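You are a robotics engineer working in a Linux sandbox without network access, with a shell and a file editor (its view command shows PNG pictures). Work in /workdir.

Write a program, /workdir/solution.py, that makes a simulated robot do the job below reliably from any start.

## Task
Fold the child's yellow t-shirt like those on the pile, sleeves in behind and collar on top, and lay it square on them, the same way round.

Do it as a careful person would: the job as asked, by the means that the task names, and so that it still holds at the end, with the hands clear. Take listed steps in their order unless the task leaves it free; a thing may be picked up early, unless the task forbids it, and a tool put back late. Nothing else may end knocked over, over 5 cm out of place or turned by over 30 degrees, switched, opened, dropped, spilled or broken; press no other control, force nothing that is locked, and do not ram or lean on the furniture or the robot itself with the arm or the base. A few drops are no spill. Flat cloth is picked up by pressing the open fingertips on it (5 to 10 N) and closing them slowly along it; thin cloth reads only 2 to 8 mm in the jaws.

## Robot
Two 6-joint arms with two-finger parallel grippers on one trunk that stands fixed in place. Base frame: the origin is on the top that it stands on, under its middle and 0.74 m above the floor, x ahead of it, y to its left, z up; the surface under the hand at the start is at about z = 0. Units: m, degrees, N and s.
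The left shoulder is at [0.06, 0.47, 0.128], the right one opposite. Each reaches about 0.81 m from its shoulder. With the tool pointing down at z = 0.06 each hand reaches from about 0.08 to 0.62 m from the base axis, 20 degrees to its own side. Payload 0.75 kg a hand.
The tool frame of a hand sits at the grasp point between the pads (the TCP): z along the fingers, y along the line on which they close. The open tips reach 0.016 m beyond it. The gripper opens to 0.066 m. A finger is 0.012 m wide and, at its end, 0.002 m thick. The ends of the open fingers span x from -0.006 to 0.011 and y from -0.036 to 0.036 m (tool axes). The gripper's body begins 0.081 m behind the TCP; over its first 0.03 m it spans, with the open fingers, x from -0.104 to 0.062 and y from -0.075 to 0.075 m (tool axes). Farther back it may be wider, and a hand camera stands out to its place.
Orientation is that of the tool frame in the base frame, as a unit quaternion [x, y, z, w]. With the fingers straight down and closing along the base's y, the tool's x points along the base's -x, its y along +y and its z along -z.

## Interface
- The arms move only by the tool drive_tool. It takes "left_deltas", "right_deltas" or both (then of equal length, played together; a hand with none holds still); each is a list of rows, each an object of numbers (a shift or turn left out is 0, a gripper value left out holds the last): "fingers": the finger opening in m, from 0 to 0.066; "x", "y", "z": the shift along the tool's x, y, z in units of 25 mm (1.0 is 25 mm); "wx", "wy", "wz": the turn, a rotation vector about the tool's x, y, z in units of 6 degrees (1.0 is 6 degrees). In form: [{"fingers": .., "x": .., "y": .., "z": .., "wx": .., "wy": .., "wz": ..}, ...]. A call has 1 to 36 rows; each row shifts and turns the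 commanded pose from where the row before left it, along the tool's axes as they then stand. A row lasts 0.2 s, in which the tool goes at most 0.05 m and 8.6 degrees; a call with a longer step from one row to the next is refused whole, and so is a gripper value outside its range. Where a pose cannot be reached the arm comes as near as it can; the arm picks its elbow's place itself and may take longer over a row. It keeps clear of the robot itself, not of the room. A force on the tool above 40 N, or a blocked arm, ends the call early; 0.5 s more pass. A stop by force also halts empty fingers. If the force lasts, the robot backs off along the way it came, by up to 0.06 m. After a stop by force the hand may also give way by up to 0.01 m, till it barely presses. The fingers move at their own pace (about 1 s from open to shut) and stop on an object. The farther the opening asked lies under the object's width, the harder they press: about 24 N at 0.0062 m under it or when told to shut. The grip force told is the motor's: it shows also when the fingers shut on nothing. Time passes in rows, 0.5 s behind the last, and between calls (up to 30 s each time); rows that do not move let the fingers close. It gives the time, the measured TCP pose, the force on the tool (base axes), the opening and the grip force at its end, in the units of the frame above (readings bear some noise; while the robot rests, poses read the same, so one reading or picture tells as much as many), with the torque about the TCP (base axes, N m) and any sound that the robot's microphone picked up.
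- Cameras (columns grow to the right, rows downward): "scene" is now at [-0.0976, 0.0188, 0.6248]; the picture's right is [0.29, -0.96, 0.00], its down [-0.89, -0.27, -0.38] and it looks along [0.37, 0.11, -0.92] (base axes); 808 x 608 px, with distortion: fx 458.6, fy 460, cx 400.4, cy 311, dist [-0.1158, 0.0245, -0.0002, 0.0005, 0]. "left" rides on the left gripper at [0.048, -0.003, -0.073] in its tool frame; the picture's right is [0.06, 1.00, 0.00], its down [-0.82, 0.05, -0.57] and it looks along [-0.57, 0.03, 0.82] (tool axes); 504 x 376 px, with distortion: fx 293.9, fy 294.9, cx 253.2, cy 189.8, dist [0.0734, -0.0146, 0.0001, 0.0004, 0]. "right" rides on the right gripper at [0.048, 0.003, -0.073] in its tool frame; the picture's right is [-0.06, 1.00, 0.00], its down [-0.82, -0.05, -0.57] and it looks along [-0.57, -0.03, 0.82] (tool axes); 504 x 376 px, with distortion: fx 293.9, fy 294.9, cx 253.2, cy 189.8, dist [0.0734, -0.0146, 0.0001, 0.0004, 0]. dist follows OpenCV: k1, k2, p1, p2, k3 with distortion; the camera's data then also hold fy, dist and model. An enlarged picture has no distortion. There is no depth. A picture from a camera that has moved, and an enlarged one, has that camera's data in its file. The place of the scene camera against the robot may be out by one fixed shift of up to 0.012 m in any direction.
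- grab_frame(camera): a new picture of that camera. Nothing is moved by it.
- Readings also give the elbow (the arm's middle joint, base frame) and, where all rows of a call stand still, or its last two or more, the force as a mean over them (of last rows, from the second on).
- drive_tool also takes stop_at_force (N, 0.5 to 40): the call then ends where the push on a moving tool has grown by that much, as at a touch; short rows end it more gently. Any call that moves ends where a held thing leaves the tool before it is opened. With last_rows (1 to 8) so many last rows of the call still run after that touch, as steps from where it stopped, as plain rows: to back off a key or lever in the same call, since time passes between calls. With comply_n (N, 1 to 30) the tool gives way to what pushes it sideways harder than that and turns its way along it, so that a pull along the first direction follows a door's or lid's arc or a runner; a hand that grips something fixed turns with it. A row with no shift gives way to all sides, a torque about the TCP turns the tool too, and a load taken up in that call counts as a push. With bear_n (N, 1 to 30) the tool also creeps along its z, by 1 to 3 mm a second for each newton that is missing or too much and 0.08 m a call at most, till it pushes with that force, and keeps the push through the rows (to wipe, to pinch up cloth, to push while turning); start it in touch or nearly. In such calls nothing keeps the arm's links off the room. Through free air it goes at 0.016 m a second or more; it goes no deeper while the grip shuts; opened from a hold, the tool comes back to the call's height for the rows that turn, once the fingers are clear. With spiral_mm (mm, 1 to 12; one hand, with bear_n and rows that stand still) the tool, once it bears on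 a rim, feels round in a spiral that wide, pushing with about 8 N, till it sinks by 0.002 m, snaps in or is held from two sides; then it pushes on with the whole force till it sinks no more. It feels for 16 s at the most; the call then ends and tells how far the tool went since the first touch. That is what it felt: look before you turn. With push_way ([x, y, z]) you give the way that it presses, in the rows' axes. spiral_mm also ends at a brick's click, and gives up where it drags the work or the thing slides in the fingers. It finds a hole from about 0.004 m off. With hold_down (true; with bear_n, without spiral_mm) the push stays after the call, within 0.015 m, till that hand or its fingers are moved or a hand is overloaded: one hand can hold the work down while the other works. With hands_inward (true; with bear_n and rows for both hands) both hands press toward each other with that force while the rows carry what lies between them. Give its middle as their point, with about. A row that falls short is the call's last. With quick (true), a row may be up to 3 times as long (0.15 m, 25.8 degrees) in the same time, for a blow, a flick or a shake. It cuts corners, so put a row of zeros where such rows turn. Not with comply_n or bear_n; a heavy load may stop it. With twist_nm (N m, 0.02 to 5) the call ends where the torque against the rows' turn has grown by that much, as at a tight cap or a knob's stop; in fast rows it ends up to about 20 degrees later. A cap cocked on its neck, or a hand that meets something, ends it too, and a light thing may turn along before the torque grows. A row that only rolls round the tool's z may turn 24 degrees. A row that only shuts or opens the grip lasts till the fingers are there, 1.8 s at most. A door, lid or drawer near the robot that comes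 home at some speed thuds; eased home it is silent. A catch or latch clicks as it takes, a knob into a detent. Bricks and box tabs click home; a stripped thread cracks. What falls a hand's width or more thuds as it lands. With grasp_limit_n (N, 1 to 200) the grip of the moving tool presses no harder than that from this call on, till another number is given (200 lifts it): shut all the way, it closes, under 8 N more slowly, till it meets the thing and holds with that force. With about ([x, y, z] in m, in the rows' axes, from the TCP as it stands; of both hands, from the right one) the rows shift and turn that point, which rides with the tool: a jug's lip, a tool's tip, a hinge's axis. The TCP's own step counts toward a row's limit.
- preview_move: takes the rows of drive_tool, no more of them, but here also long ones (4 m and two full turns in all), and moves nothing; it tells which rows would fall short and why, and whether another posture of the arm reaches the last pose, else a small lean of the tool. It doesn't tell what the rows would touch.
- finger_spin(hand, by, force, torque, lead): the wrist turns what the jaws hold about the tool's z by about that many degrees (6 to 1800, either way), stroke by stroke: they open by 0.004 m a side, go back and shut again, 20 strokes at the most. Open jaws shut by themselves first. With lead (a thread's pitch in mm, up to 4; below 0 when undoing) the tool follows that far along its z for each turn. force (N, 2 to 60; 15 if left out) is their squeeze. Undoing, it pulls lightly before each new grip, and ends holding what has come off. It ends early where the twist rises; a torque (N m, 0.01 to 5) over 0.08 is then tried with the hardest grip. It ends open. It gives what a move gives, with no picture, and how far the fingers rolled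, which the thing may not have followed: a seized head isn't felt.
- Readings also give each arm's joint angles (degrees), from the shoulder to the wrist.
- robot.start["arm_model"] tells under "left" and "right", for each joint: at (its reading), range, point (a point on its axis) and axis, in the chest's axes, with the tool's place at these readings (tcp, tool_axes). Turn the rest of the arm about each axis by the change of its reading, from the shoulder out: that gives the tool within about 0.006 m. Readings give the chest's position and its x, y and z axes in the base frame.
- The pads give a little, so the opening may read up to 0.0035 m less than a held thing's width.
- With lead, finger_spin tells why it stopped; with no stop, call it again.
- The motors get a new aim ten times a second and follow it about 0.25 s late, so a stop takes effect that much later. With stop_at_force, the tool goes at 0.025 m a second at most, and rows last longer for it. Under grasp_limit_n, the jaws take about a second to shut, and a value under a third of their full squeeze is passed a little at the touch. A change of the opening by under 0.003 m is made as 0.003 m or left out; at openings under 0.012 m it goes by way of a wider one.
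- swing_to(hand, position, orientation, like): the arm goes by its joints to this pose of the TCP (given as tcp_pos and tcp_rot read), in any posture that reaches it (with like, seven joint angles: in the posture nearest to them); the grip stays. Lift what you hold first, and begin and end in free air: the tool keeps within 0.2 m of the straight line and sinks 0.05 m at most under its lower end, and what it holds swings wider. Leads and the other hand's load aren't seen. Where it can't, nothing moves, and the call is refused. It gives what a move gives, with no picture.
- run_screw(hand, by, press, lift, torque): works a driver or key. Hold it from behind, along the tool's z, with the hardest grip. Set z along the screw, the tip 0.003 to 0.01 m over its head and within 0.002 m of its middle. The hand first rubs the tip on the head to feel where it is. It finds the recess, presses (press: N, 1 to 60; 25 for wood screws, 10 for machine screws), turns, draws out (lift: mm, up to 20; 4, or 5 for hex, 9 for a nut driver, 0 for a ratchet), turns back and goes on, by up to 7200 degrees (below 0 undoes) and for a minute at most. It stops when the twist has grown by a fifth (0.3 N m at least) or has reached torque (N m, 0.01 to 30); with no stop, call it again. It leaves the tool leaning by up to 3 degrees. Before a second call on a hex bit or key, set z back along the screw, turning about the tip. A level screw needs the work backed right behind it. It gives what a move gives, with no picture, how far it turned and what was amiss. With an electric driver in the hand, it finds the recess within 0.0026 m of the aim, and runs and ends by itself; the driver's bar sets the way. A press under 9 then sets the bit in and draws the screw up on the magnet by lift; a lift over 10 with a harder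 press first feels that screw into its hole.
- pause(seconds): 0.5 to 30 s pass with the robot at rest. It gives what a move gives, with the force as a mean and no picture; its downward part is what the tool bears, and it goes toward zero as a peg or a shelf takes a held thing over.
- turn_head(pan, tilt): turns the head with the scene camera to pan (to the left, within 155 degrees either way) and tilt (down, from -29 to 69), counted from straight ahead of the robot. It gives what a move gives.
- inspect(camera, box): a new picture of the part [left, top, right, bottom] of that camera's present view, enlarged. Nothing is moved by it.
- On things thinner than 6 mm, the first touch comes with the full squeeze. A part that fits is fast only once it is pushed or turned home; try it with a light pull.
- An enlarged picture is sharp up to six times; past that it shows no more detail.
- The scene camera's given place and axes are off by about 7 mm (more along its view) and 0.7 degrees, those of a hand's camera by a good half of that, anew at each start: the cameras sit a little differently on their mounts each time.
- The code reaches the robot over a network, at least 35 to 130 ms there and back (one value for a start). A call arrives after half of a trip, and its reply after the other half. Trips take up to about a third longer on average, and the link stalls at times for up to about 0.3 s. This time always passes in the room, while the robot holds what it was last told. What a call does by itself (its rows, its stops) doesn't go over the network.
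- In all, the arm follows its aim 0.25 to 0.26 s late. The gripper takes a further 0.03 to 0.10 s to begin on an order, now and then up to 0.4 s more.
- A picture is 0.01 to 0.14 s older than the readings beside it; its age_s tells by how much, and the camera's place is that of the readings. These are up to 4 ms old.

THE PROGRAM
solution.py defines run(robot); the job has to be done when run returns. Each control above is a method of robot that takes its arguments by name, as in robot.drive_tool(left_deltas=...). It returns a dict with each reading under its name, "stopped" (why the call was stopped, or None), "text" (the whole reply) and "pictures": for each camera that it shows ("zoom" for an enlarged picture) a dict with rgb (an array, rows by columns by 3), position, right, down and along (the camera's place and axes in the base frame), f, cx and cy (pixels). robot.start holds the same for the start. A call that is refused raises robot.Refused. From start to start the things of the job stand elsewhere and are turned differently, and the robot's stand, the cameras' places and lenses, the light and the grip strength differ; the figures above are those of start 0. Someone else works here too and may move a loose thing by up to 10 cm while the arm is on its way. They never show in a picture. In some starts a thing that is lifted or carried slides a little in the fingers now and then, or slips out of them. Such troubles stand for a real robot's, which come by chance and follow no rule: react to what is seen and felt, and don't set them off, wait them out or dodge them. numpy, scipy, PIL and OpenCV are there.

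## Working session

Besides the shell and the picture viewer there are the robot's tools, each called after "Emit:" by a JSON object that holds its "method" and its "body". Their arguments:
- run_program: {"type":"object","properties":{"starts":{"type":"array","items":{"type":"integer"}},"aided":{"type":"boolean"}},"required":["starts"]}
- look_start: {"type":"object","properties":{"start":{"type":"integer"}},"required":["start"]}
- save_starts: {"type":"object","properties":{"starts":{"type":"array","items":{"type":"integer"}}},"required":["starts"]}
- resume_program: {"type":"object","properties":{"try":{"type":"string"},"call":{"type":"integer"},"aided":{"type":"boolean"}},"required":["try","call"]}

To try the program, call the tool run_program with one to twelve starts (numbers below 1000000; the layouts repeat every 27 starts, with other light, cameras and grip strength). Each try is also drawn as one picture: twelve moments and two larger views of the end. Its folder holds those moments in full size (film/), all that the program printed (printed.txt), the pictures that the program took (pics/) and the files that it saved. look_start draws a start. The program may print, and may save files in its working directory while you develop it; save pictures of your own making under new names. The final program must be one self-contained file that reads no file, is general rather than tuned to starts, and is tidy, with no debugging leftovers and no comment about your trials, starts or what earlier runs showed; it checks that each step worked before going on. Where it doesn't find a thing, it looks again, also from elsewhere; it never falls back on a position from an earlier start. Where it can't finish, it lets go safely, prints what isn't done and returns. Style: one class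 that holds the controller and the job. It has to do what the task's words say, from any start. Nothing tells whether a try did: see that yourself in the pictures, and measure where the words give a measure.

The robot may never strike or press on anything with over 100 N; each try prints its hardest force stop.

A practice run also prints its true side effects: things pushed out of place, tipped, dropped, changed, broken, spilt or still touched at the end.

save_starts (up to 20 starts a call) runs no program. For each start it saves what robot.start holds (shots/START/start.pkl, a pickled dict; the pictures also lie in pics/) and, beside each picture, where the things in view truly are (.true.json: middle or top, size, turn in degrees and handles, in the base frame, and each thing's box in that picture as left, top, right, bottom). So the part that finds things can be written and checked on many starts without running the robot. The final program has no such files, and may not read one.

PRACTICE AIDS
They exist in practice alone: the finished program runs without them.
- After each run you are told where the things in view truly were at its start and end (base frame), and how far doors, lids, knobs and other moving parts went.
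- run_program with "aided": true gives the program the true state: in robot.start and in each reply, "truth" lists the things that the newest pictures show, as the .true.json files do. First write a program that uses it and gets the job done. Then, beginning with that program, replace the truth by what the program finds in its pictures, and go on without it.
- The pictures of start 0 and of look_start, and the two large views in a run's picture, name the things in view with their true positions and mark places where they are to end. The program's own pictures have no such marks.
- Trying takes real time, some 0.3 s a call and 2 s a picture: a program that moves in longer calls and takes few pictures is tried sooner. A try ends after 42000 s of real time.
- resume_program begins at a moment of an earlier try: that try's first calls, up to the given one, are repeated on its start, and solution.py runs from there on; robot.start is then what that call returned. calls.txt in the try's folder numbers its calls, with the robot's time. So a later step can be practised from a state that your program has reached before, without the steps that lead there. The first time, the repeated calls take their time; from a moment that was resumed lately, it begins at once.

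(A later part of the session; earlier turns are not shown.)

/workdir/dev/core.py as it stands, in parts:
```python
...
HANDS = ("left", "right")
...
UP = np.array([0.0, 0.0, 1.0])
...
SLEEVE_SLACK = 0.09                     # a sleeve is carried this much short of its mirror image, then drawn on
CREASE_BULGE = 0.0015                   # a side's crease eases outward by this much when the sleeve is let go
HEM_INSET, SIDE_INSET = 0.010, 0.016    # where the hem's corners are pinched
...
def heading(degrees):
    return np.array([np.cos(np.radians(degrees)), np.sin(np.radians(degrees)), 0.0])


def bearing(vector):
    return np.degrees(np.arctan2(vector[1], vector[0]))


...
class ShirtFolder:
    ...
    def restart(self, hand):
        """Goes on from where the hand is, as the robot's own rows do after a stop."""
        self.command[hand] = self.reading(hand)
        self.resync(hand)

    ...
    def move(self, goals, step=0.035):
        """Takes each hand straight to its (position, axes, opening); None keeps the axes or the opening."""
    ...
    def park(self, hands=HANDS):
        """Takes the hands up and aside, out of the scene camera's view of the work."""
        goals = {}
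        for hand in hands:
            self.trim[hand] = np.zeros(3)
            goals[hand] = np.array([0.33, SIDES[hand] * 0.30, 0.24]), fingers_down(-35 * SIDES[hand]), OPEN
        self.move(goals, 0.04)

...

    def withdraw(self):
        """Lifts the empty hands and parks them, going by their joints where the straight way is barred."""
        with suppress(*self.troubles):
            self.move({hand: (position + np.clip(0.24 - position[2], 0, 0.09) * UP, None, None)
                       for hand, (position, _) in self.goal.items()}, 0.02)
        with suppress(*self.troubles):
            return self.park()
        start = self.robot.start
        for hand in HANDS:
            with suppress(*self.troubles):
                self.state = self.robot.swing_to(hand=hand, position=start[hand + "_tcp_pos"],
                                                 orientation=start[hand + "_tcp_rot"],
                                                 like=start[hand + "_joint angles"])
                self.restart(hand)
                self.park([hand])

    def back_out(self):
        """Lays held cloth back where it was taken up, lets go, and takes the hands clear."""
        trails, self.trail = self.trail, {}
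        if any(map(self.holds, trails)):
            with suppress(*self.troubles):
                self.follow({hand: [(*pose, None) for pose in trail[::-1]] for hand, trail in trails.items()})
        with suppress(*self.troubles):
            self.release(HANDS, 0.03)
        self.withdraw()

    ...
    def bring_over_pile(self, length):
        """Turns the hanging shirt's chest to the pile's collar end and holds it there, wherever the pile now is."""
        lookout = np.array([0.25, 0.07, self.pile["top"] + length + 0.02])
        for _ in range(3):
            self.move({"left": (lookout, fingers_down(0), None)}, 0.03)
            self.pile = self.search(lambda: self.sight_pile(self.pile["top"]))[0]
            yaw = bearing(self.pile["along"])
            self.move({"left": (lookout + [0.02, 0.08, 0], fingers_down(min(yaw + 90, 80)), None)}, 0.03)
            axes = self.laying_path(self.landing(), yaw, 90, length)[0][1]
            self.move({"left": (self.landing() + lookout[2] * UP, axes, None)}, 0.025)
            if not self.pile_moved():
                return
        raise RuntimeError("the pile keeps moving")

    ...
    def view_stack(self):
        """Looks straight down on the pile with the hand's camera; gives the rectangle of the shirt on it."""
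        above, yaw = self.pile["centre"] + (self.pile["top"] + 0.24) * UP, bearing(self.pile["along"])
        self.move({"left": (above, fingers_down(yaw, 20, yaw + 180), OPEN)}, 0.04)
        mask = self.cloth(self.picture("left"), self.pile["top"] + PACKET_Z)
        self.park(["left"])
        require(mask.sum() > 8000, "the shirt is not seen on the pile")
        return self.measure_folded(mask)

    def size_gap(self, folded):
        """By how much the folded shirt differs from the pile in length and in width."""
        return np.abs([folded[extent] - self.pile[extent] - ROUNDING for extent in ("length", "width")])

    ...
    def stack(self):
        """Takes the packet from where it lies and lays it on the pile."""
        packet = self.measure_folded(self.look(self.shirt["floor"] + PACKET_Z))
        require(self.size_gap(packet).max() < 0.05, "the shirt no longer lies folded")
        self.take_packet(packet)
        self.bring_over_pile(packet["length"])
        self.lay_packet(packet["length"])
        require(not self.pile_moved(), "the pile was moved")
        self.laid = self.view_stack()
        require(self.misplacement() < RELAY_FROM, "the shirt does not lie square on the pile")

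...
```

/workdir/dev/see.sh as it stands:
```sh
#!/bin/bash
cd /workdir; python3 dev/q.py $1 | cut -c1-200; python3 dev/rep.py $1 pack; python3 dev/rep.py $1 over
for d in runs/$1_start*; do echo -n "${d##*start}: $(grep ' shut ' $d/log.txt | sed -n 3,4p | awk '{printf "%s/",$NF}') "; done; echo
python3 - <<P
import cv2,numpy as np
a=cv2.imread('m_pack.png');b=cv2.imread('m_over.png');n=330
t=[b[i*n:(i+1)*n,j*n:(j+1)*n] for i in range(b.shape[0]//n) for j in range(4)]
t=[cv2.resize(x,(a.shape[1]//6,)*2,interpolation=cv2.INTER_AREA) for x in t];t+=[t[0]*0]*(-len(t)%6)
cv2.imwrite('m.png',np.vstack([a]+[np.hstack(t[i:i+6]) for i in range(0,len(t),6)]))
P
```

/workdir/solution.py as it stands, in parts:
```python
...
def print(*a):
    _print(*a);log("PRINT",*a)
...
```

Emit:
{"method": "run_program", "body": {"starts": [594,595,596,597,598,599,600,601,602,603,604,605], "aided": true}}

```text
start 594: the program ran to its end; ended at 220 s after 158 calls; force stops 0; side effects: none; picture: runs/051_start594/film.png
truly, at the start (base frame, m): yellow t-shirt middle [0.241, 0.02, 0.002], its own corners (two of the hem, then the upper outer ends) [[0.423, 0.155, 0.002], [0.424, -0.114, 0.005], [0.154, -0.189, 0.003], [0.153, 0.229, 0.003]], the middle of its top edge [0.081, 0.02, 0.002], 100% lying open; folded pink t-shirt middle [0.295, 0.366, 0.03], turned 113.0 degrees; folded teal t-shirt middle [0.295, 0.369, 0.01], turned 110.0 degrees
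truly, at the end (base frame, m): yellow t-shirt middle [0.307, 0.361, 0.056], its own corners (two of the hem, then the upper outer ends) [[0.252, 0.291, 0.042], [0.192, 0.384, 0.032], [0.323, 0.311, 0.065], [0.286, 0.318, 0.069]], the middle of its top edge [0.215, 0.338, 0.053], 26% lying open; folded pink t-shirt middle [0.295, 0.366, 0.03], turned 113.0 degrees; folded teal t-shirt middle [0.295, 0.369, 0.01], turned 110.0 degrees
The shirt lies folded on the pile.

start 595: the program ran to its end; ended at 201 s after 157 calls; force stops 0; side effects: none; picture: runs/051_start595/film.png
truly, at the start (base frame, m): yellow t-shirt middle [0.241, 0.02, 0.002], its own corners (two of the hem, then the upper outer ends) [[0.424, 0.155, 0.002], [0.423, -0.114, 0.005], [0.154, -0.189, 0.003], [0.154, 0.229, 0.003]], the middle of its top edge [0.081, 0.02, 0.002], 100% lying open; folded pink t-shirt middle [0.255, 0.354, 0.03], turned 64.0 degrees; folded teal t-shirt middle [0.262, 0.362, 0.01], turned 62.0 degrees
truly, at the end (base frame, m): yellow t-shirt middle [0.266, 0.351, 0.057], its own corners (two of the hem, then the upper outer ends) [[0.2, 0.376, 0.042], [0.195, 0.409, 0.049], [0.24, 0.314, 0.061], [0.275, 0.403, 0.055]], the middle of its top edge [0.193, 0.393, 0.047], 25% lying open; folded pink t-shirt middle [0.255, 0.354, 0.03], turned 64.0 degrees; folded teal t-shirt middle [0.262, 0.362, 0.01], turned 62.0 degrees
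The shirt lies folded on the pile.

start 596: the program ran to its end; ended at 88 s after 72 calls; force stops 0; side effects: none; picture: runs/051_start596/film.png
truly, at the start (base frame, m): yellow t-shirt middle [0.241, 0.02, 0.002], its own corners (two of the hem, then the upper outer ends) [[0.424, 0.155, 0.002], [0.423, -0.114, 0.005], [0.154, -0.189, 0.003], [0.154, 0.229, 0.003]], the middle of its top edge [0.081, 0.02, 0.002], 100% lying open; folded pink t-shirt middle [0.312, 0.305, 0.03], turned 93.0 degrees; folded teal t-shirt middle [0.313, 0.313, 0.01], turned 91.0 degrees
truly, at the end (base frame, m): yellow t-shirt middle [0.243, 0.014, 0.004], its own corners (two of the hem, then the upper outer ends) [[0.424, 0.156, 0.005], [0.42, -0.113, 0.005], [0.148, -0.181, 0.003], [0.194, 0.035, 0.017]], the middle of its top edge [0.081, 0.03, 0.002], 94% lying open; folded pink t-shirt middle [0.312, 0.305, 0.03], turned 93.0 degrees; folded teal t-shirt middle [0.313, 0.313, 0.01], turned 91.0 degrees
Stopped: a sleeve lies crumpled on the shirt's back. Not done: folding the left side in, folding the right side in, folding the shirt in half, laying it square on the pile.

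start 597: the program ran to its end; ended at 221 s after 169 calls; force stops 0; side effects: none; picture: runs/051_start597/film.png
truly, at the start (base frame, m): yellow t-shirt middle [0.241, 0.02, 0.002], its own corners (two of the hem, then the upper outer ends) [[0.423, 0.155, 0.002], [0.424, -0.114, 0.005], [0.154, -0.189, 0.003], [0.153, 0.229, 0.003]], the middle of its top edge [0.081, 0.02, 0.002], 100% lying open; folded pink t-shirt middle [0.28, 0.391, 0.03], turned 115.0 degrees; folded teal t-shirt middle [0.279, 0.394, 0.01], turned 112.0 degrees
truly, at the end (base frame, m): yellow t-shirt middle [0.29, 0.39, 0.057], its own corners (two of the hem, then the upper outer ends) [[0.218, 0.353, 0.046], [0.194, 0.389, 0.052], [0.302, 0.341, 0.064], [0.264, 0.431, 0.064]], the middle of its top edge [0.204, 0.356, 0.047], 25% lying open; folded pink t-shirt middle [0.28, 0.391, 0.03], turned 115.0 degrees; folded teal t-shirt middle [0.279, 0.394, 0.01], turned 112.0 degrees
The shirt lies folded on the pile.

start 598: the program ran to its end; ended at 186 s after 137 calls; force stops 0; side effects: none; picture: runs/051_start598/film.png
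truly, at the start (base frame, m): yellow t-shirt middle [0.241, 0.02, 0.002], its own corners (two of the hem, then the upper outer ends) [[0.424, 0.155, 0.002], [0.423, -0.114, 0.005], [0.154, -0.189, 0.003], [0.154, 0.229, 0.003]], the middle of its top edge [0.081, 0.02, 0.002], 100% lying open; folded pink t-shirt middle [0.275, 0.416, 0.03], turned 65.0 degrees; folded teal t-shirt middle [0.282, 0.425, 0.01], turned 62.0 degrees
truly, at the end (base frame, m): yellow t-shirt middle [0.283, 0.407, 0.056], its own corners (two of the hem, then the upper outer ends) [[0.177, 0.421, 0.042], [0.229, 0.502, 0.041], [0.268, 0.387, 0.051], [0.284, 0.437, 0.055]], the middle of its top edge [0.199, 0.437, 0.064], 28% lying open; folded pink t-shirt middle [0.275, 0.416, 0.03], turned 65.0 degrees; folded teal t-shirt middle [0.282, 0.425, 0.01], turned 62.0 degrees
The shirt lies folded on the pile.

start 599: the program ran to its end; ended at 168 s after 120 calls; force stops 0; side effects: none; picture: runs/051_start599/film.png
truly, at the start (base frame, m): yellow t-shirt middle [0.241, 0.02, 0.002], its own corners (two of the hem, then the upper outer ends) [[0.424, 0.155, 0.002], [0.423, -0.114, 0.005], [0.154, -0.189, 0.003], [0.154, 0.229, 0.003]], the middle of its top edge [0.081, 0.02, 0.002], 100% lying open; folded pink t-shirt middle [0.247, 0.363, 0.03], turned 126.0 degrees; folded teal t-shirt middle [0.246, 0.374, 0.01], turned 123.0 degrees
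truly, at the end (base frame, m): yellow t-shirt middle [0.287, 0.034, 0.009], its own corners (two of the hem, then the upper outer ends) [[0.435, 0.092, 0.006], [0.281, 0.037, 0.025], [0.208, 0.064, 0.016], [0.23, -0.019, 0.012]], the middle of its top edge [0.146, 0.013, 0.002], 44% lying open; folded pink t-shirt middle [0.247, 0.363, 0.03], turned 126.0 degrees; folded teal t-shirt middle [0.246, 0.374, 0.01], turned 123.0 degrees
Stopped: the hem does not lie spread out. Not done: folding the shirt in half, laying it square on the pile.

start 600: the program ran to its end; ended at 168 s after 126 calls; force stops 0; side effects: none; picture: runs/051_start600/film.png
truly, at the start (base frame, m): yellow t-shirt middle [0.241, 0.02, 0.002], its own corners (two of the hem, then the upper outer ends) [[0.423, 0.155, 0.002], [0.424, -0.114, 0.005], [0.154, -0.189, 0.003], [0.153, 0.229, 0.003]], the middle of its top edge [0.081, 0.02, 0.002], 100% lying open; folded pink t-shirt middle [0.298, 0.396, 0.03], turned 106.0 degrees; folded teal t-shirt middle [0.298, 0.399, 0.01], turned 103.0 degrees
truly, at the end (base frame, m): yellow t-shirt middle [0.275, 0.006, 0.01], its own corners (two of the hem, then the upper outer ends) [[0.291, -0.059, 0.02], [0.424, -0.045, 0.01], [0.206, 0.048, 0.019], [0.206, -0.028, 0.01]], the middle of its top edge [0.132, 0.019, 0.002], 43% lying open; folded pink t-shirt middle [0.298, 0.396, 0.03], turned 106.0 degrees; folded teal t-shirt middle [0.298, 0.399, 0.01], turned 103.0 degrees
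Stopped: the hem does not lie spread out. Not done: folding the shirt in half, laying it square on the pile.

start 601: the program ran to its end; ended at 222 s after 162 calls; force stops 0; side effects: none; picture: runs/051_start601/film.png
truly, at the start (base frame, m): yellow t-shirt middle [0.241, 0.02, 0.002], its own corners (two of the hem, then the upper outer ends) [[0.424, 0.155, 0.002], [0.423, -0.114, 0.005], [0.154, -0.189, 0.003], [0.154, 0.229, 0.003]], the middle of its top edge [0.081, 0.02, 0.002], 100% lying open; folded pink t-shirt middle [0.306, 0.344, 0.03], turned 112.0 degrees; folded teal t-shirt middle [0.306, 0.347, 0.01], turned 109.0 degrees
truly, at the end (base frame, m): yellow t-shirt middle [0.316, 0.346, 0.056], its own corners (two of the hem, then the upper outer ends) [[0.242, 0.266, 0.049], [0.218, 0.362, 0.045], [0.326, 0.301, 0.056], [0.289, 0.391, 0.057]], the middle of its top edge [0.232, 0.319, 0.051], 27% lying open; folded pink t-shirt middle [0.306, 0.344, 0.03], turned 112.0 degrees; folded teal t-shirt middle [0.306, 0.347, 0.01], turned 109.0 degrees
The shirt lies folded on the pile.

start 602: the program ran to its end; ended at 186 s after 143 calls; force stops 0; side effects: none; picture: runs/051_start602/film.png
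truly, at the start (base frame, m): yellow t-shirt middle [0.241, 0.02, 0.002], its own corners (two of the hem, then the upper outer ends) [[0.424, 0.155, 0.002], [0.423, -0.114, 0.005], [0.154, -0.189, 0.003], [0.154, 0.229, 0.003]], the middle of its top edge [0.081, 0.02, 0.002], 100% lying open; folded pink t-shirt middle [0.237, 0.358, 0.03], turned 66.0 degrees; folded teal t-shirt middle [0.244, 0.368, 0.01], turned 64.0 degrees
truly, at the end (base frame, m): yellow t-shirt middle [0.257, 0.356, 0.056], its own corners (two of the hem, then the upper outer ends) [[0.179, 0.372, 0.042], [0.207, 0.439, 0.046], [0.239, 0.312, 0.056], [0.27, 0.4, 0.055]], the middle of its top edge [0.181, 0.389, 0.043], 26% lying open; folded pink t-shirt middle [0.237, 0.358, 0.03], turned 66.0 degrees; folded teal t-shirt middle [0.244, 0.368, 0.01], turned 64.0 degrees
The shirt lies folded on the pile.

start 603: the program ran to its end; ended at 196 s after 143 calls; force stops 0; side effects: none; picture: runs/051_start603/film.png
truly, at the start (base frame, m): yellow t-shirt middle [0.241, 0.02, 0.002], its own corners (two of the hem, then the upper outer ends) [[0.424, 0.155, 0.002], [0.423, -0.114, 0.005], [0.154, -0.189, 0.003], [0.154, 0.229, 0.003]], the middle of its top edge [0.081, 0.02, 0.002], 100% lying open; folded pink t-shirt middle [0.264, 0.353, 0.03], turned 60.0 degrees; folded teal t-shirt middle [0.272, 0.359, 0.01], turned 58.0 degrees
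truly, at the end (base frame, m): yellow t-shirt middle [0.275, 0.352, 0.057], its own corners (two of the hem, then the upper outer ends) [[0.175, 0.373, 0.042], [0.209, 0.421, 0.042], [0.257, 0.334, 0.047], [0.297, 0.391, 0.062]], the middle of its top edge [0.202, 0.398, 0.056], 26% lying open; folded pink t-shirt middle [0.264, 0.353, 0.03], turned 60.0 degrees; folded teal t-shirt middle [0.272, 0.359, 0.01], turned 58.0 degrees
The shirt lies folded on the pile.

start 604: the program ran to its end; ended at 222 s after 163 calls; force stops 0; side effects: none; picture: runs/051_start604/film.png
truly, at the start (base frame, m): yellow t-shirt middle [0.241, 0.02, 0.002], its own corners (two of the hem, then the upper outer ends) [[0.423, 0.155, 0.002], [0.424, -0.114, 0.005], [0.154, -0.189, 0.003], [0.153, 0.229, 0.003]], the middle of its top edge [0.081, 0.02, 0.002], 100% lying open; folded pink t-shirt middle [0.279, 0.386, 0.03], turned 71.0 degrees; folded teal t-shirt middle [0.285, 0.399, 0.01], turned 68.0 degrees
truly, at the end (base frame, m): yellow t-shirt middle [0.291, 0.375, 0.055], its own corners (two of the hem, then the upper outer ends) [[0.205, 0.388, 0.042], [0.231, 0.455, 0.044], [0.275, 0.329, 0.062], [0.295, 0.426, 0.054]], the middle of its top edge [0.201, 0.402, 0.045], 27% lying open; folded pink t-shirt middle [0.279, 0.386, 0.03], turned 71.0 degrees; folded teal t-shirt middle [0.285, 0.399, 0.01], turned 68.0 degrees
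The shirt lies folded on the pile.

start 605: the program ran to its end; ended at 191 s after 149 calls; force stops 0; side effects: none; picture: runs/051_start605/film.png
truly, at the start (base frame, m): yellow t-shirt middle [0.241, 0.02, 0.002], its own corners (two of the hem, then the upper outer ends) [[0.423, 0.155, 0.002], [0.424, -0.114, 0.005], [0.154, -0.189, 0.003], [0.153, 0.229, 0.003]], the middle of its top edge [0.081, 0.02, 0.002], 100% lying open; folded pink t-shirt middle [0.259, 0.346, 0.03], turned 111.0 degrees; folded teal t-shirt middle [0.259, 0.35, 0.01], turned 108.0 degrees
truly, at the end (base frame, m): yellow t-shirt middle [0.186, 0.028, 0.034], its own corners (two of the hem, then the upper outer ends) [[0.172, 0.116, 0.005], [0.145, -0.017, 0.002], [0.172, 0.056, 0.006], [0.21, 0.003, 0.023]], the middle of its top edge [0.191, 0.045, 0.001], 18% lying open; folded pink t-shirt middle [0.259, 0.346, 0.03], turned 111.0 degrees; folded teal t-shirt middle [0.259, 0.35, 0.01], turned 108.0 degrees
Stopped: the place is out of the arm's reach. Not done: laying it square on the pile.
```

```bash
cd /workdir; dev/see.sh 051 2>&1 | cut -c1-170;  grep -E 'FAULT|BACKOUT|FOLDED' runs/051_start605/log.txt | cut -c1-170
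```

```text
051 594 rect 182x142 ang 0 fill 0.88 w [124, 137, 139] edges u 2,6 v -1,-21 neck 16 top 83 op 6.4>4.2 | (slip,carry_sleeve,right,0.15) BACKOUT 
051 595 rect 178x143 ang 4 fill 0.89 w [129, 140, 123] edges u -5,-2 v 11,-8 neck 6 top 80 op 5.1>5.1 | (slip,carry_sleeve,left,0.25) BACKOUT 
051 596 FAIL ["Stopped: a sleeve lies crumpled on the shirt's back. Not done: folding the left side in, folding the right side in, folding the shirt in half, laying it sq
051 597 rect 182x148 ang 1 fill 0.90 w [137, 146, 130] edges u -5,0 v 4,-11 neck 4 top 82 op 6.1>5.5 | (miss,carry_sleeve,right,[0,0.04,0]) BACKOUT >>>>>>>>>>>>>>>>>>>>
051 598 rect 179x160 ang 0 fill 0.88 w [146, 158, 144] edges u 5,6 v -7,-9 neck -5 top 76 op 5.5>5.3 | None  
051 599 FAIL ['Stopped: the hem does not lie spread out. Not done: folding the shirt in half, laying it square on the pile.']
051 600 FAIL ['Stopped: the hem does not lie spread out. Not done: folding the shirt in half, laying it square on the pile.']
051 601 rect 185x150 ang -6 fill 0.89 w [139, 149, 147] edges u 0,9 v -9,-12 neck 15 top 82 op 6.1>5.3 | (slip,carry_sleeve,right,0.3) BACKOUT 
051 602 rect 179x148 ang 1 fill 0.86 w [139, 143, 124] edges u 2,4 v 12,-1 neck 0 top 81 op 7.0>6.1 | None  
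051 603 rect 181x157 ang 0 fill 0.86 w [143, 154, 128] edges u 0,3 v 13,8 neck -3 top 77 op 7.1>6.6 | None  
051 604 rect 182x158 ang 5 fill 0.85 w [145, 154, 116] edges u -2,8 v -6,-12 neck -1 top 77 op 5.7>5.3 | (blind,2) BACKOUT 
051 605 FAIL ["Stopped: the place is out of the arm's reach. Not done: laying it square on the pile."]
594: 3.5/3.8/ 595: 2.5/3.3/ 596:  597: 3.5/3.2/ 598: 3.7/3.5/ 599: 6.9/2.7/ 600: 3.9/3.6/ 601: 3.2/2.9/ 602: 3.5/2.9/ 603: 3.1/3.7/ 604: 3.2/3.0/ 605: 3.1/3.8/ 
FOLDED length=0.3516 width=0.1592 jut=0.0152 collar=[67 16  0] end=[418  25   0] ang=1.5 L [79 78 78 79 81 82 81] R [-77 -78 -78 -80 -80 -81 -82]
FOLDED length=0.1790 width=0.1614 jut=0.0074 collar=[114  38   0] end=[292  32   0] ang=-1.8 L [88 83 80 78 79 81 82] R [-82 -81 -82 -82 -80 -78 -78]
FOLDED length=0.1790 width=0.1614 jut=0.0074 collar=[114  38   0] end=[292  32   0] ang=-1.8 L [88 83 80 78 79 81 82] R [-82 -81 -82 -82 -80 -78 -78]
FAULT ('slip', 'take_packet', 'left', 0.9)
BACKOUT RuntimeError: the arm was stopped (slip) ['attempt', 'stack', 'stack', 'take_packet', 'follow']
FOLDED length=0.1926 width=0.1191 jut=0.0215 collar=[122 104   0] end=[251 -40   0] ang=-48.2 L [62 74 65 76 47 38 11] R [-28 -49 -68 -81 -61 -53 -37]
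BACKOUT RuntimeError: the place is out of the arm's reach ['attempt', 'stack', 'stack', 'take_packet', 'touch_down', 'touch_down', 'move', 'follow', 'follow', 'require']
FOLDED length=0.1917 width=0.1192 jut=0.0215 collar=[123 104   0] end=[250 -40   0] ang=-48.4 L [62 73 66 75 47 39 12] R [-29 -49 -68 -81 -61 -54 -37]
BACKOUT RuntimeError: the place is out of the arm's reach ['attempt', 'stack', 'stack', 'take_packet', 'touch_down', 'touch_down', 'move', 'follow', 'follow', 'require']
```

View /workdir/m.png

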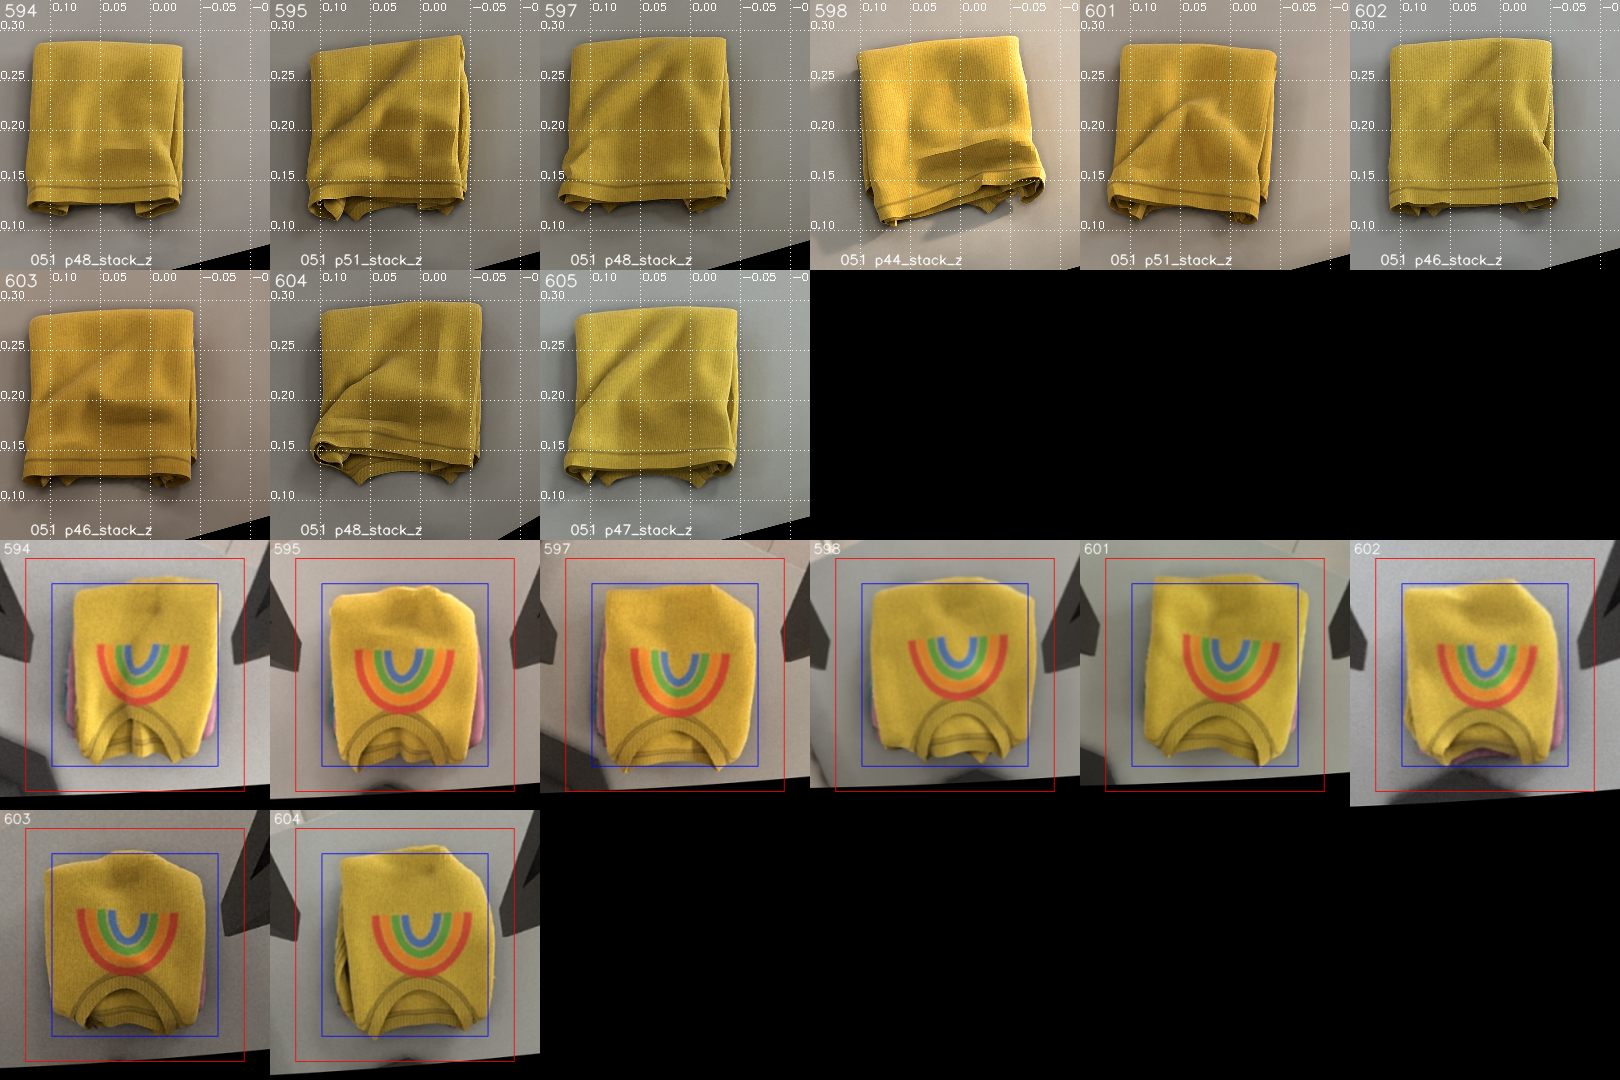

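```bash
cd /workdir/dev; grep '>>' ../runs/051_start597/log.txt | cut -c1-170 | head -4; python3 - <<'E'
s=open('core.py').read()
def rep(a,b):
    global s
    assert s.count(a)==1,a
    s=s.replace(a,b)
rep("CREASE_BULGE = 0.0015 ","CREASE_BULGE = 0.001  ")
rep('''        above, yaw = self.pile["centre"] + (self.pile["top"] + 0.24) * UP, bearing(self.pile["along"])
''','''        yaw = bearing(self.pile["along"])
        above = self.pile["centre"] - 0.015 * heading(yaw) + (self.pile["top"] + 0.24) * UP
''')
rep('''self.size_gap(packet).max() < 0.05''','''self.size_gap(packet).max() < 0.035''')
open('core.py','w').write(s)
E
awk 'length>120{print FILENAME": "FNR": "length}' core.py; sed -n 20,40p core.py; grep -n "HEM_OFFSET" core.py; python3 -m pyflakes core.py 2>&1 | head -3; grep -nE "open\(|imwrite|truth|pickle" core.py
```

```text
   >> right hand out of reach, approached as far as the arm can: row 16 (row 16: the arm is stretched; short by 0.029 m and 3.0 degrees)
   >> right hand out of reach, approached as far as the arm can: row 1 (row 1: the arm is stretched; short by 0.03 m and 3.0 degrees)
   >> right hand out of reach, approached as far as the arm can: row 1 (row 1: joint 2 at its end (1 is at the shoulder); short by 0.017 m and 2.0 degrees)
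   >> right hand out of reach, approached as far as the arm can: row 1 (row 1: joint 2 at its end (1 is at the shoulder); short by 0.029 m and 1.0 degrees)
HEAD_POSES = ((15, 56), (0, 60), (30, 52), (-20, 56), (15, 45))     # pan and tilt to look from
GRID = np.stack(np.meshgrid(np.arange(0.0, 0.6, 0.001), np.arange(-0.45, 0.65, 0.001), 0.0,
                            indexing="ij"), -1)[:, :, 0]            # the table in millimetre cells

FLAT_Z, STRIP_Z, PACKET_Z = 0.002, 0.008, 0.015     # height of the shirt's outline: open, sides in, halved
RIM = 0.7                               # height of the pile's outline, as a part of its whole height
ROUNDING = 0.007                        # the pile is this much larger than its outline seems
SLEEVE_SLACK = 0.09                     # a sleeve is carried this much short of its mirror image, then drawn on
CREASE_BULGE = 0.001                    # a side's crease eases outward by this much when the sleeve is let go
HEM_INSET, SIDE_INSET = 0.010, 0.016    # where the hem's corners are pinched
HEM_ROLL = 88                           # degrees outward that the wrists can face all the way to the shoulders
FOLD_ALLOWANCE = 0.016                  # the chest half gets this much more than half of the length
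HEM_OFFSET = 0.004                      # the hem goes this far left, as the halves shear when they are laid out
SCOOP_TILT, SCOOP_OPENING = 25, 0.063   # the fingers as they take the packet by its fold
DRAG = 0.028                            # the collar lands this far short of its place, so that drawing smooths it
LAYING_SKEW = 2.0                       # degrees to the left by which the shirt tends to come down turned
BASE_RADIUS = 0.112                     # the room that the left arm's base takes up
EDGE_TOLERANCE, JUT_TOLERANCE, TWIST_TOLERANCE = 0.025, 0.015, 12
RELAY_FROM = 1.25                       # laying it again loosens the fold, so it takes this many tolerances


32:HEM_OFFSET = 0.004                      # the hem goes this far left, as the halves shear when they are laid out
706:            end = middle - ((start - middle) @ along) * along + (side * apart / 2 + HEM_OFFSET) * across + 0.04 * UP
python3.13: No module named pyflakes
```

```bash
cd /workdir/dev; python3 - <<'E'
s=open('core.py').read()
i=s.index('    def withdraw(self):');k=s.index('    def back_out(')
s=s[:i]+'''    def swing_clear(self, hand):
        """Parks a hand by way of the posture that its arm began the job in."""
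        start = self.robot.start
        self.state = self.robot.swing_to(hand=hand, position=start[hand + "_tcp_pos"],
                                         orientation=start[hand + "_tcp_rot"], like=start[hand + "_joint angles"])
        self.restart(hand)
        self.park([hand])

    def withdraw(self):
        """Lifts the empty hands and parks them, going by their joints where the straight way is barred."""
        with suppress(*self.troubles):
            self.move({hand: (position + np.clip(0.24 - position[2], 0, 0.09) * UP, None, None)
                       for hand, (position, _) in self.goal.items()}, 0.02)
        try:
            self.park()
        except self.troubles:
            for hand in HANDS:
                with suppress(*self.troubles):
                    self.swing_clear(hand)

'''+s[k:]
open('core.py','w').write(s)
import ast,builtins
t=ast.parse(s);defs={n.name for n in ast.walk(t) if isinstance(n,ast.FunctionDef)}
used={n.attr for n in ast.walk(t) if isinstance(n,ast.Attribute)}|{n.id for n in ast.walk(t) if isinstance(n,ast.Name) and isinstance(n.ctx,ast.Load)}
print('unused defs',defs-used)
print('unused names',{n.id for n in ast.walk(t) if isinstance(n,ast.Name) and isinstance(n.ctx,ast.Store)}-used)
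E
cp core.py core_052.py; cp core.py ../solution.py; python3 -c "import core"; wc -l ../solution.py
```

```text
unused defs {'__init__'}
unused names {'_'}
881 ../solution.py
```

Emit:
{"method": "run_program", "body": {"starts": [14,15,16,17,18,19,20,21,22,23,24,25]}}

```text
start 14: the program ran to its end; ended at 201 s after 142 calls; force stops 0; side effects: none; picture: runs/052_start14/film.png
truly, at the start (base frame, m): yellow t-shirt middle [0.241, 0.02, 0.002], its own corners (two of the hem, then the upper outer ends) [[0.424, 0.155, 0.002], [0.423, -0.114, 0.005], [0.154, -0.189, 0.003], [0.154, 0.229, 0.003]], the middle of its top edge [0.081, 0.02, 0.002], 100% lying open; folded pink t-shirt middle [0.267, 0.379, 0.03], turned 110.0 degrees; folded teal t-shirt middle [0.266, 0.382, 0.01], turned 108.0 degrees
truly, at the end (base frame, m): yellow t-shirt middle [0.284, 0.386, 0.057], its own corners (two of the hem, then the upper outer ends) [[0.228, 0.354, 0.043], [0.214, 0.395, 0.042], [0.288, 0.341, 0.057], [0.253, 0.418, 0.065]], the middle of its top edge [0.19, 0.367, 0.056], 26% lying open; folded pink t-shirt middle [0.267, 0.379, 0.03], turned 110.0 degrees; folded teal t-shirt middle [0.266, 0.382, 0.01], turned 108.0 degrees
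The shirt lies folded on the pile.

start 15: the program ran to its end; ended at 182 s after 141 calls; force stops 0; side effects: none; picture: runs/052_start15/film.png
truly, at the start (base frame, m): yellow t-shirt middle [0.241, 0.02, 0.002], its own corners (two of the hem, then the upper outer ends) [[0.424, 0.155, 0.002], [0.423, -0.114, 0.005], [0.154, -0.189, 0.003], [0.154, 0.229, 0.003]], the middle of its top edge [0.081, 0.02, 0.002], 100% lying open; folded pink t-shirt middle [0.267, 0.386, 0.03], turned 119.0 degrees; folded teal t-shirt middle [0.266, 0.393, 0.01], turned 117.0 degrees
truly, at the end (base frame, m): yellow t-shirt middle [0.219, 0.018, 0.012], its own corners (two of the hem, then the upper outer ends) [[0.115, 0.07, 0.007], [0.131, -0.022, 0.005], [0.207, 0.053, 0.014], [0.211, -0.032, 0.01]], the middle of its top edge [0.137, 0.016, 0.002], 28% lying open; folded pink t-shirt middle [0.267, 0.386, 0.03], turned 119.0 degrees; folded teal t-shirt middle [0.266, 0.393, 0.01], turned 117.0 degrees
Stopped: the shirt was moved. Not done: laying it square on the pile.

start 16: the program ran to its end; ended at 197 s after 149 calls; force stops 0; side effects: none; picture: runs/052_start16/film.png
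truly, at the start (base frame, m): yellow t-shirt middle [0.241, 0.02, 0.002], its own corners (two of the hem, then the upper outer ends) [[0.423, 0.155, 0.002], [0.424, -0.114, 0.005], [0.154, -0.189, 0.003], [0.153, 0.229, 0.003]], the middle of its top edge [0.081, 0.02, 0.002], 100% lying open; folded pink t-shirt middle [0.318, 0.333, 0.03], turned 84.0 degrees; folded teal t-shirt middle [0.322, 0.346, 0.01], turned 81.0 degrees
truly, at the end (base frame, m): yellow t-shirt middle [0.331, 0.323, 0.058], its own corners (two of the hem, then the upper outer ends) [[0.247, 0.299, 0.044], [0.257, 0.371, 0.047], [0.329, 0.28, 0.061], [0.314, 0.365, 0.058]], the middle of its top edge [0.241, 0.335, 0.042], 26% lying open; folded pink t-shirt middle [0.318, 0.333, 0.03], turned 84.0 degrees; folded teal t-shirt middle [0.322, 0.346, 0.01], turned 81.0 degrees
The shirt lies folded on the pile.

start 17: the program ran to its end; ended at 195 s after 147 calls; force stops 0; side effects: none; picture: runs/052_start17/film.png
truly, at the start (base frame, m): yellow t-shirt middle [0.241, 0.02, 0.002], its own corners (two of the hem, then the upper outer ends) [[0.424, 0.155, 0.002], [0.423, -0.114, 0.005], [0.154, -0.189, 0.003], [0.154, 0.229, 0.003]], the middle of its top edge [0.081, 0.02, 0.002], 100% lying open; folded pink t-shirt middle [0.297, 0.378, 0.03], turned 104.0 degrees; folded teal t-shirt middle [0.297, 0.381, 0.01], turned 102.0 degrees
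truly, at the end (base frame, m): yellow t-shirt middle [0.305, 0.382, 0.056], its own corners (two of the hem, then the upper outer ends) [[0.222, 0.343, 0.043], [0.213, 0.416, 0.05], [0.309, 0.339, 0.063], [0.281, 0.414, 0.059]], the middle of its top edge [0.219, 0.35, 0.056], 28% lying open; folded pink t-shirt middle [0.298, 0.378, 0.03], turned 104.0 degrees; folded teal t-shirt middle [0.297, 0.381, 0.01], turned 102.0 degrees
The shirt lies folded on the pile.

start 18: the program ran to its end; ended at 191 s after 145 calls; force stops 0; side effects: none; picture: runs/052_start18/film.png
truly, at the start (base frame, m): yellow t-shirt middle [0.241, 0.02, 0.002], its own corners (two of the hem, then the upper outer ends) [[0.424, 0.155, 0.002], [0.423, -0.114, 0.005], [0.154, -0.189, 0.003], [0.154, 0.229, 0.003]], the middle of its top edge [0.081, 0.02, 0.002], 100% lying open; folded pink t-shirt middle [0.279, 0.354, 0.03], turned 106.0 degrees; folded teal t-shirt middle [0.279, 0.357, 0.01], turned 104.0 degrees
truly, at the end (base frame, m): yellow t-shirt middle [0.294, 0.35, 0.056], its own corners (two of the hem, then the upper outer ends) [[0.225, 0.278, 0.043], [0.205, 0.378, 0.05], [0.296, 0.306, 0.06], [0.268, 0.387, 0.067]], the middle of its top edge [0.204, 0.328, 0.042], 28% lying open; folded pink t-shirt middle [0.279, 0.354, 0.03], turned 106.0 degrees; folded teal t-shirt middle [0.279, 0.357, 0.01], turned 104.0 degrees
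The shirt lies folded on the pile.

start 19: the program ran to its end; ended at 192 s after 143 calls; force stops 0; side effects: none; picture: runs/052_start19/film.png
truly, at the start (base frame, m): yellow t-shirt middle [0.241, 0.02, 0.002], its own corners (two of the hem, then the upper outer ends) [[0.424, 0.155, 0.002], [0.423, -0.114, 0.005], [0.154, -0.189, 0.003], [0.154, 0.229, 0.003]], the middle of its top edge [0.081, 0.02, 0.002], 100% lying open; folded pink t-shirt middle [0.313, 0.337, 0.03], turned 102.0 degrees; folded teal t-shirt middle [0.313, 0.34, 0.01], turned 100.0 degrees
truly, at the end (base frame, m): yellow t-shirt middle [0.323, 0.334, 0.056], its own corners (two of the hem, then the upper outer ends) [[0.246, 0.302, 0.042], [0.249, 0.341, 0.042], [0.312, 0.295, 0.061], [0.303, 0.374, 0.061]], the middle of its top edge [0.231, 0.311, 0.066], 27% lying open; folded pink t-shirt middle [0.313, 0.337, 0.03], turned 102.0 degrees; folded teal t-shirt middle [0.313, 0.34, 0.01], turned 100.0 degrees
The shirt lies folded on the pile.

start 20: the program ran to its end; ended at 202 s after 147 calls; force stops 0; side effects: none; picture: runs/052_start20/film.png
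truly, at the start (base frame, m): yellow t-shirt middle [0.241, 0.02, 0.002], its own corners (two of the hem, then the upper outer ends) [[0.423, 0.155, 0.002], [0.424, -0.114, 0.005], [0.154, -0.189, 0.003], [0.153, 0.229, 0.003]], the middle of its top edge [0.081, 0.02, 0.002], 100% lying open; folded pink t-shirt middle [0.312, 0.333, 0.03], turned 82.0 degrees; folded teal t-shirt middle [0.317, 0.348, 0.01], turned 79.0 degrees
truly, at the end (base frame, m): yellow t-shirt middle [0.32, 0.327, 0.056], its own corners (two of the hem, then the upper outer ends) [[0.228, 0.289, 0.042], [0.231, 0.378, 0.041], [0.306, 0.308, 0.05], [0.316, 0.377, 0.06]], the middle of its top edge [0.228, 0.342, 0.069], 28% lying open; folded pink t-shirt middle [0.312, 0.333, 0.03], turned 82.0 degrees; folded teal t-shirt middle [0.317, 0.348, 0.01], turned 79.0 degrees
The shirt lies folded on the pile.

start 21: the program ran to its end; ended at 195 s after 142 calls; force stops 0; side effects: none; picture: runs/052_start21/film.png
truly, at the start (base frame, m): yellow t-shirt middle [0.241, 0.02, 0.002], its own corners (two of the hem, then the upper outer ends) [[0.424, 0.155, 0.002], [0.423, -0.114, 0.005], [0.154, -0.189, 0.003], [0.154, 0.229, 0.003]], the middle of its top edge [0.081, 0.02, 0.002], 100% lying open; folded pink t-shirt middle [0.306, 0.399, 0.03], turned 108.0 degrees; folded teal t-shirt middle [0.306, 0.403, 0.01], turned 105.0 degrees
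truly, at the end (base frame, m): yellow t-shirt middle [0.316, 0.4, 0.057], its own corners (two of the hem, then the upper outer ends) [[0.237, 0.362, 0.042], [0.211, 0.439, 0.045], [0.316, 0.368, 0.063], [0.294, 0.434, 0.052]], the middle of its top edge [0.229, 0.371, 0.062], 26% lying open; folded pink t-shirt middle [0.306, 0.399, 0.03], turned 108.0 degrees; folded teal t-shirt middle [0.306, 0.403, 0.01], turned 105.0 degrees
The shirt lies folded on the pile.

start 22: the program ran to its end; ended at 194 s after 146 calls; force stops 0; side effects: none; picture: runs/052_start22/film.png
truly, at the start (base frame, m): yellow t-shirt middle [0.241, 0.02, 0.002], its own corners (two of the hem, then the upper outer ends) [[0.424, 0.155, 0.002], [0.423, -0.114, 0.005], [0.154, -0.189, 0.003], [0.154, 0.229, 0.003]], the middle of its top edge [0.081, 0.02, 0.002], 100% lying open; folded pink t-shirt middle [0.265, 0.35, 0.03], turned 103.0 degrees; folded teal t-shirt middle [0.265, 0.353, 0.01], turned 101.0 degrees
truly, at the end (base frame, m): yellow t-shirt middle [0.276, 0.354, 0.057], its own corners (two of the hem, then the upper outer ends) [[0.201, 0.307, 0.044], [0.197, 0.388, 0.047], [0.281, 0.316, 0.064], [0.249, 0.386, 0.066]], the middle of its top edge [0.188, 0.335, 0.042], 27% lying open; folded pink t-shirt middle [0.265, 0.35, 0.03], turned 103.0 degrees; folded teal t-shirt middle [0.265, 0.353, 0.01], turned 101.0 degrees
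The shirt lies folded on the pile.

start 23: the program ran to its end; ended at 194 s after 144 calls; force stops 0; side effects: none; picture: runs/052_start23/film.png
truly, at the start (base frame, m): yellow t-shirt middle [0.241, 0.02, 0.002], its own corners (two of the hem, then the upper outer ends) [[0.423, 0.155, 0.002], [0.424, -0.114, 0.005], [0.154, -0.189, 0.003], [0.153, 0.229, 0.003]], the middle of its top edge [0.081, 0.02, 0.002], 100% lying open; folded pink t-shirt middle [0.268, 0.418, 0.03], turned 66.0 degrees; folded teal t-shirt middle [0.275, 0.429, 0.01], turned 64.0 degrees
truly, at the end (base frame, m): yellow t-shirt middle [0.28, 0.417, 0.056], its own corners (two of the hem, then the upper outer ends) [[0.167, 0.389, 0.049], [0.235, 0.53, 0.047], [0.265, 0.39, 0.065], [0.289, 0.451, 0.05]], the middle of its top edge [0.202, 0.456, 0.053], 28% lying open; folded pink t-shirt middle [0.268, 0.418, 0.03], turned 66.0 degrees; folded teal t-shirt middle [0.275, 0.429, 0.01], turned 64.0 degrees
The shirt lies folded on the pile.

start 24: the program ran to its end; ended at 196 s after 143 calls; force stops 0; side effects: none; picture: runs/052_start24/film.png
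truly, at the start (base frame, m): yellow t-shirt middle [0.241, 0.02, 0.002], its own corners (two of the hem, then the upper outer ends) [[0.423, 0.155, 0.002], [0.424, -0.114, 0.005], [0.154, -0.189, 0.003], [0.153, 0.229, 0.003]], the middle of its top edge [0.081, 0.02, 0.002], 100% lying open; folded pink t-shirt middle [0.255, 0.344, 0.03], turned 96.0 degrees; folded teal t-shirt middle [0.255, 0.35, 0.01], turned 93.0 degrees
truly, at the end (base frame, m): yellow t-shirt middle [0.264, 0.347, 0.056], its own corners (two of the hem, then the upper outer ends) [[0.169, 0.32, 0.047], [0.178, 0.375, 0.054], [0.261, 0.303, 0.06], [0.258, 0.392, 0.061]], the middle of its top edge [0.173, 0.343, 0.055], 25% lying open; folded pink t-shirt middle [0.255, 0.344, 0.03], turned 96.0 degrees; folded teal t-shirt middle [0.255, 0.35, 0.01], turned 93.0 degrees
The shirt lies folded on the pile.

start 25: the program ran to its end; ended at 187 s after 135 calls; force stops 0; side effects: none; picture: runs/052_start25/film.png
truly, at the start (base frame, m): yellow t-shirt middle [0.241, 0.02, 0.002], its own corners (two of the hem, then the upper outer ends) [[0.423, 0.155, 0.002], [0.424, -0.114, 0.005], [0.154, -0.189, 0.003], [0.153, 0.229, 0.003]], the middle of its top edge [0.081, 0.02, 0.002], 100% lying open; folded pink t-shirt middle [0.325, 0.378, 0.03], turned 87.0 degrees; folded teal t-shirt middle [0.329, 0.389, 0.01], turned 84.0 degrees
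truly, at the end (base frame, m): yellow t-shirt middle [0.336, 0.378, 0.057], its own corners (two of the hem, then the upper outer ends) [[0.255, 0.373, 0.042], [0.261, 0.427, 0.046], [0.322, 0.333, 0.062], [0.336, 0.421, 0.061]], the middle of its top edge [0.247, 0.389, 0.042], 27% lying open; folded pink t-shirt middle [0.325, 0.378, 0.03], turned 87.0 degrees; folded teal t-shirt middle [0.329, 0.389, 0.01], turned 84.0 degrees
The shirt lies folded on the pile.
```

```bash
cd /workdir; cmp solution.py dev/core.py && echo same; python3 dev/un.py 052; ls runs/052_start15 runs/052_start15/pics | tail -42 | grep -v json | tr '\n' ' '; tail -32 runs/052_start15/calls.txt | cut -c1-130
```

```text
same
14 189x155 fill 0.86 ang 16
15 60x36 fill 0.69 ang -32
16 180x153 fill 0.88 ang -3
17 187x159 fill 0.87 ang 12
18 181x153 fill 0.90 ang 16
19 178x154 fill 0.89 ang 13
20 191x162 fill 0.86 ang -5
21 176x148 fill 0.90 ang 20
22 185x160 fill 0.88 ang 15
23 180x173 fill 0.83 ang -22
24 186x152 fill 0.87 ang 6
25 181x152 fill 0.88 ang -8
088_scene.png 089_zoom.png 095_scene.png 102_zoom.png 113_scene.png 114_zoom.png 115_scene.png 116_zoom.png 121_scene.png 125_zoom.png 133_scene.png 134_zoom.png 135_scene.png 136_zoom.png 140_scene.png 144_scene.png 145_zoom.png 148_scene.png 152_scene.png 153_zoom.png 158_scene.png 110 141.1 s drive_tool
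111 142.6 s drive_tool
112 147.3 s drive_tool
113 147.4 s grab_frame
114 147.7 s inspect
115 147.9 s grab_frame
116 148.1 s inspect
117 150.9 s drive_tool
118 152.1 s drive_tool
119 152.9 s drive_tool
120 153.0 s grab_frame
121 154.4 s drive_tool
122 156.0 s drive_tool
123 158.7 s drive_tool
124 158.8 s grab_frame
125 159.0 s inspect
126 161.9 s drive_tool
127 163.1 s drive_tool
128 163.2 s grab_frame
129 164.7 s drive_tool
130 166.5 s drive_tool
131 170.0 s drive_tool
132 170.1 s grab_frame
133 170.3 s inspect
134 173.0 s drive_tool
135 174.2 s drive_tool
136 175.1 s drive_tool
137 175.9 s drive_tool
138 176.0 s grab_frame
139 177.3 s drive_tool
140 178.9 s drive_tool
141 181.6 s drive_tool
```

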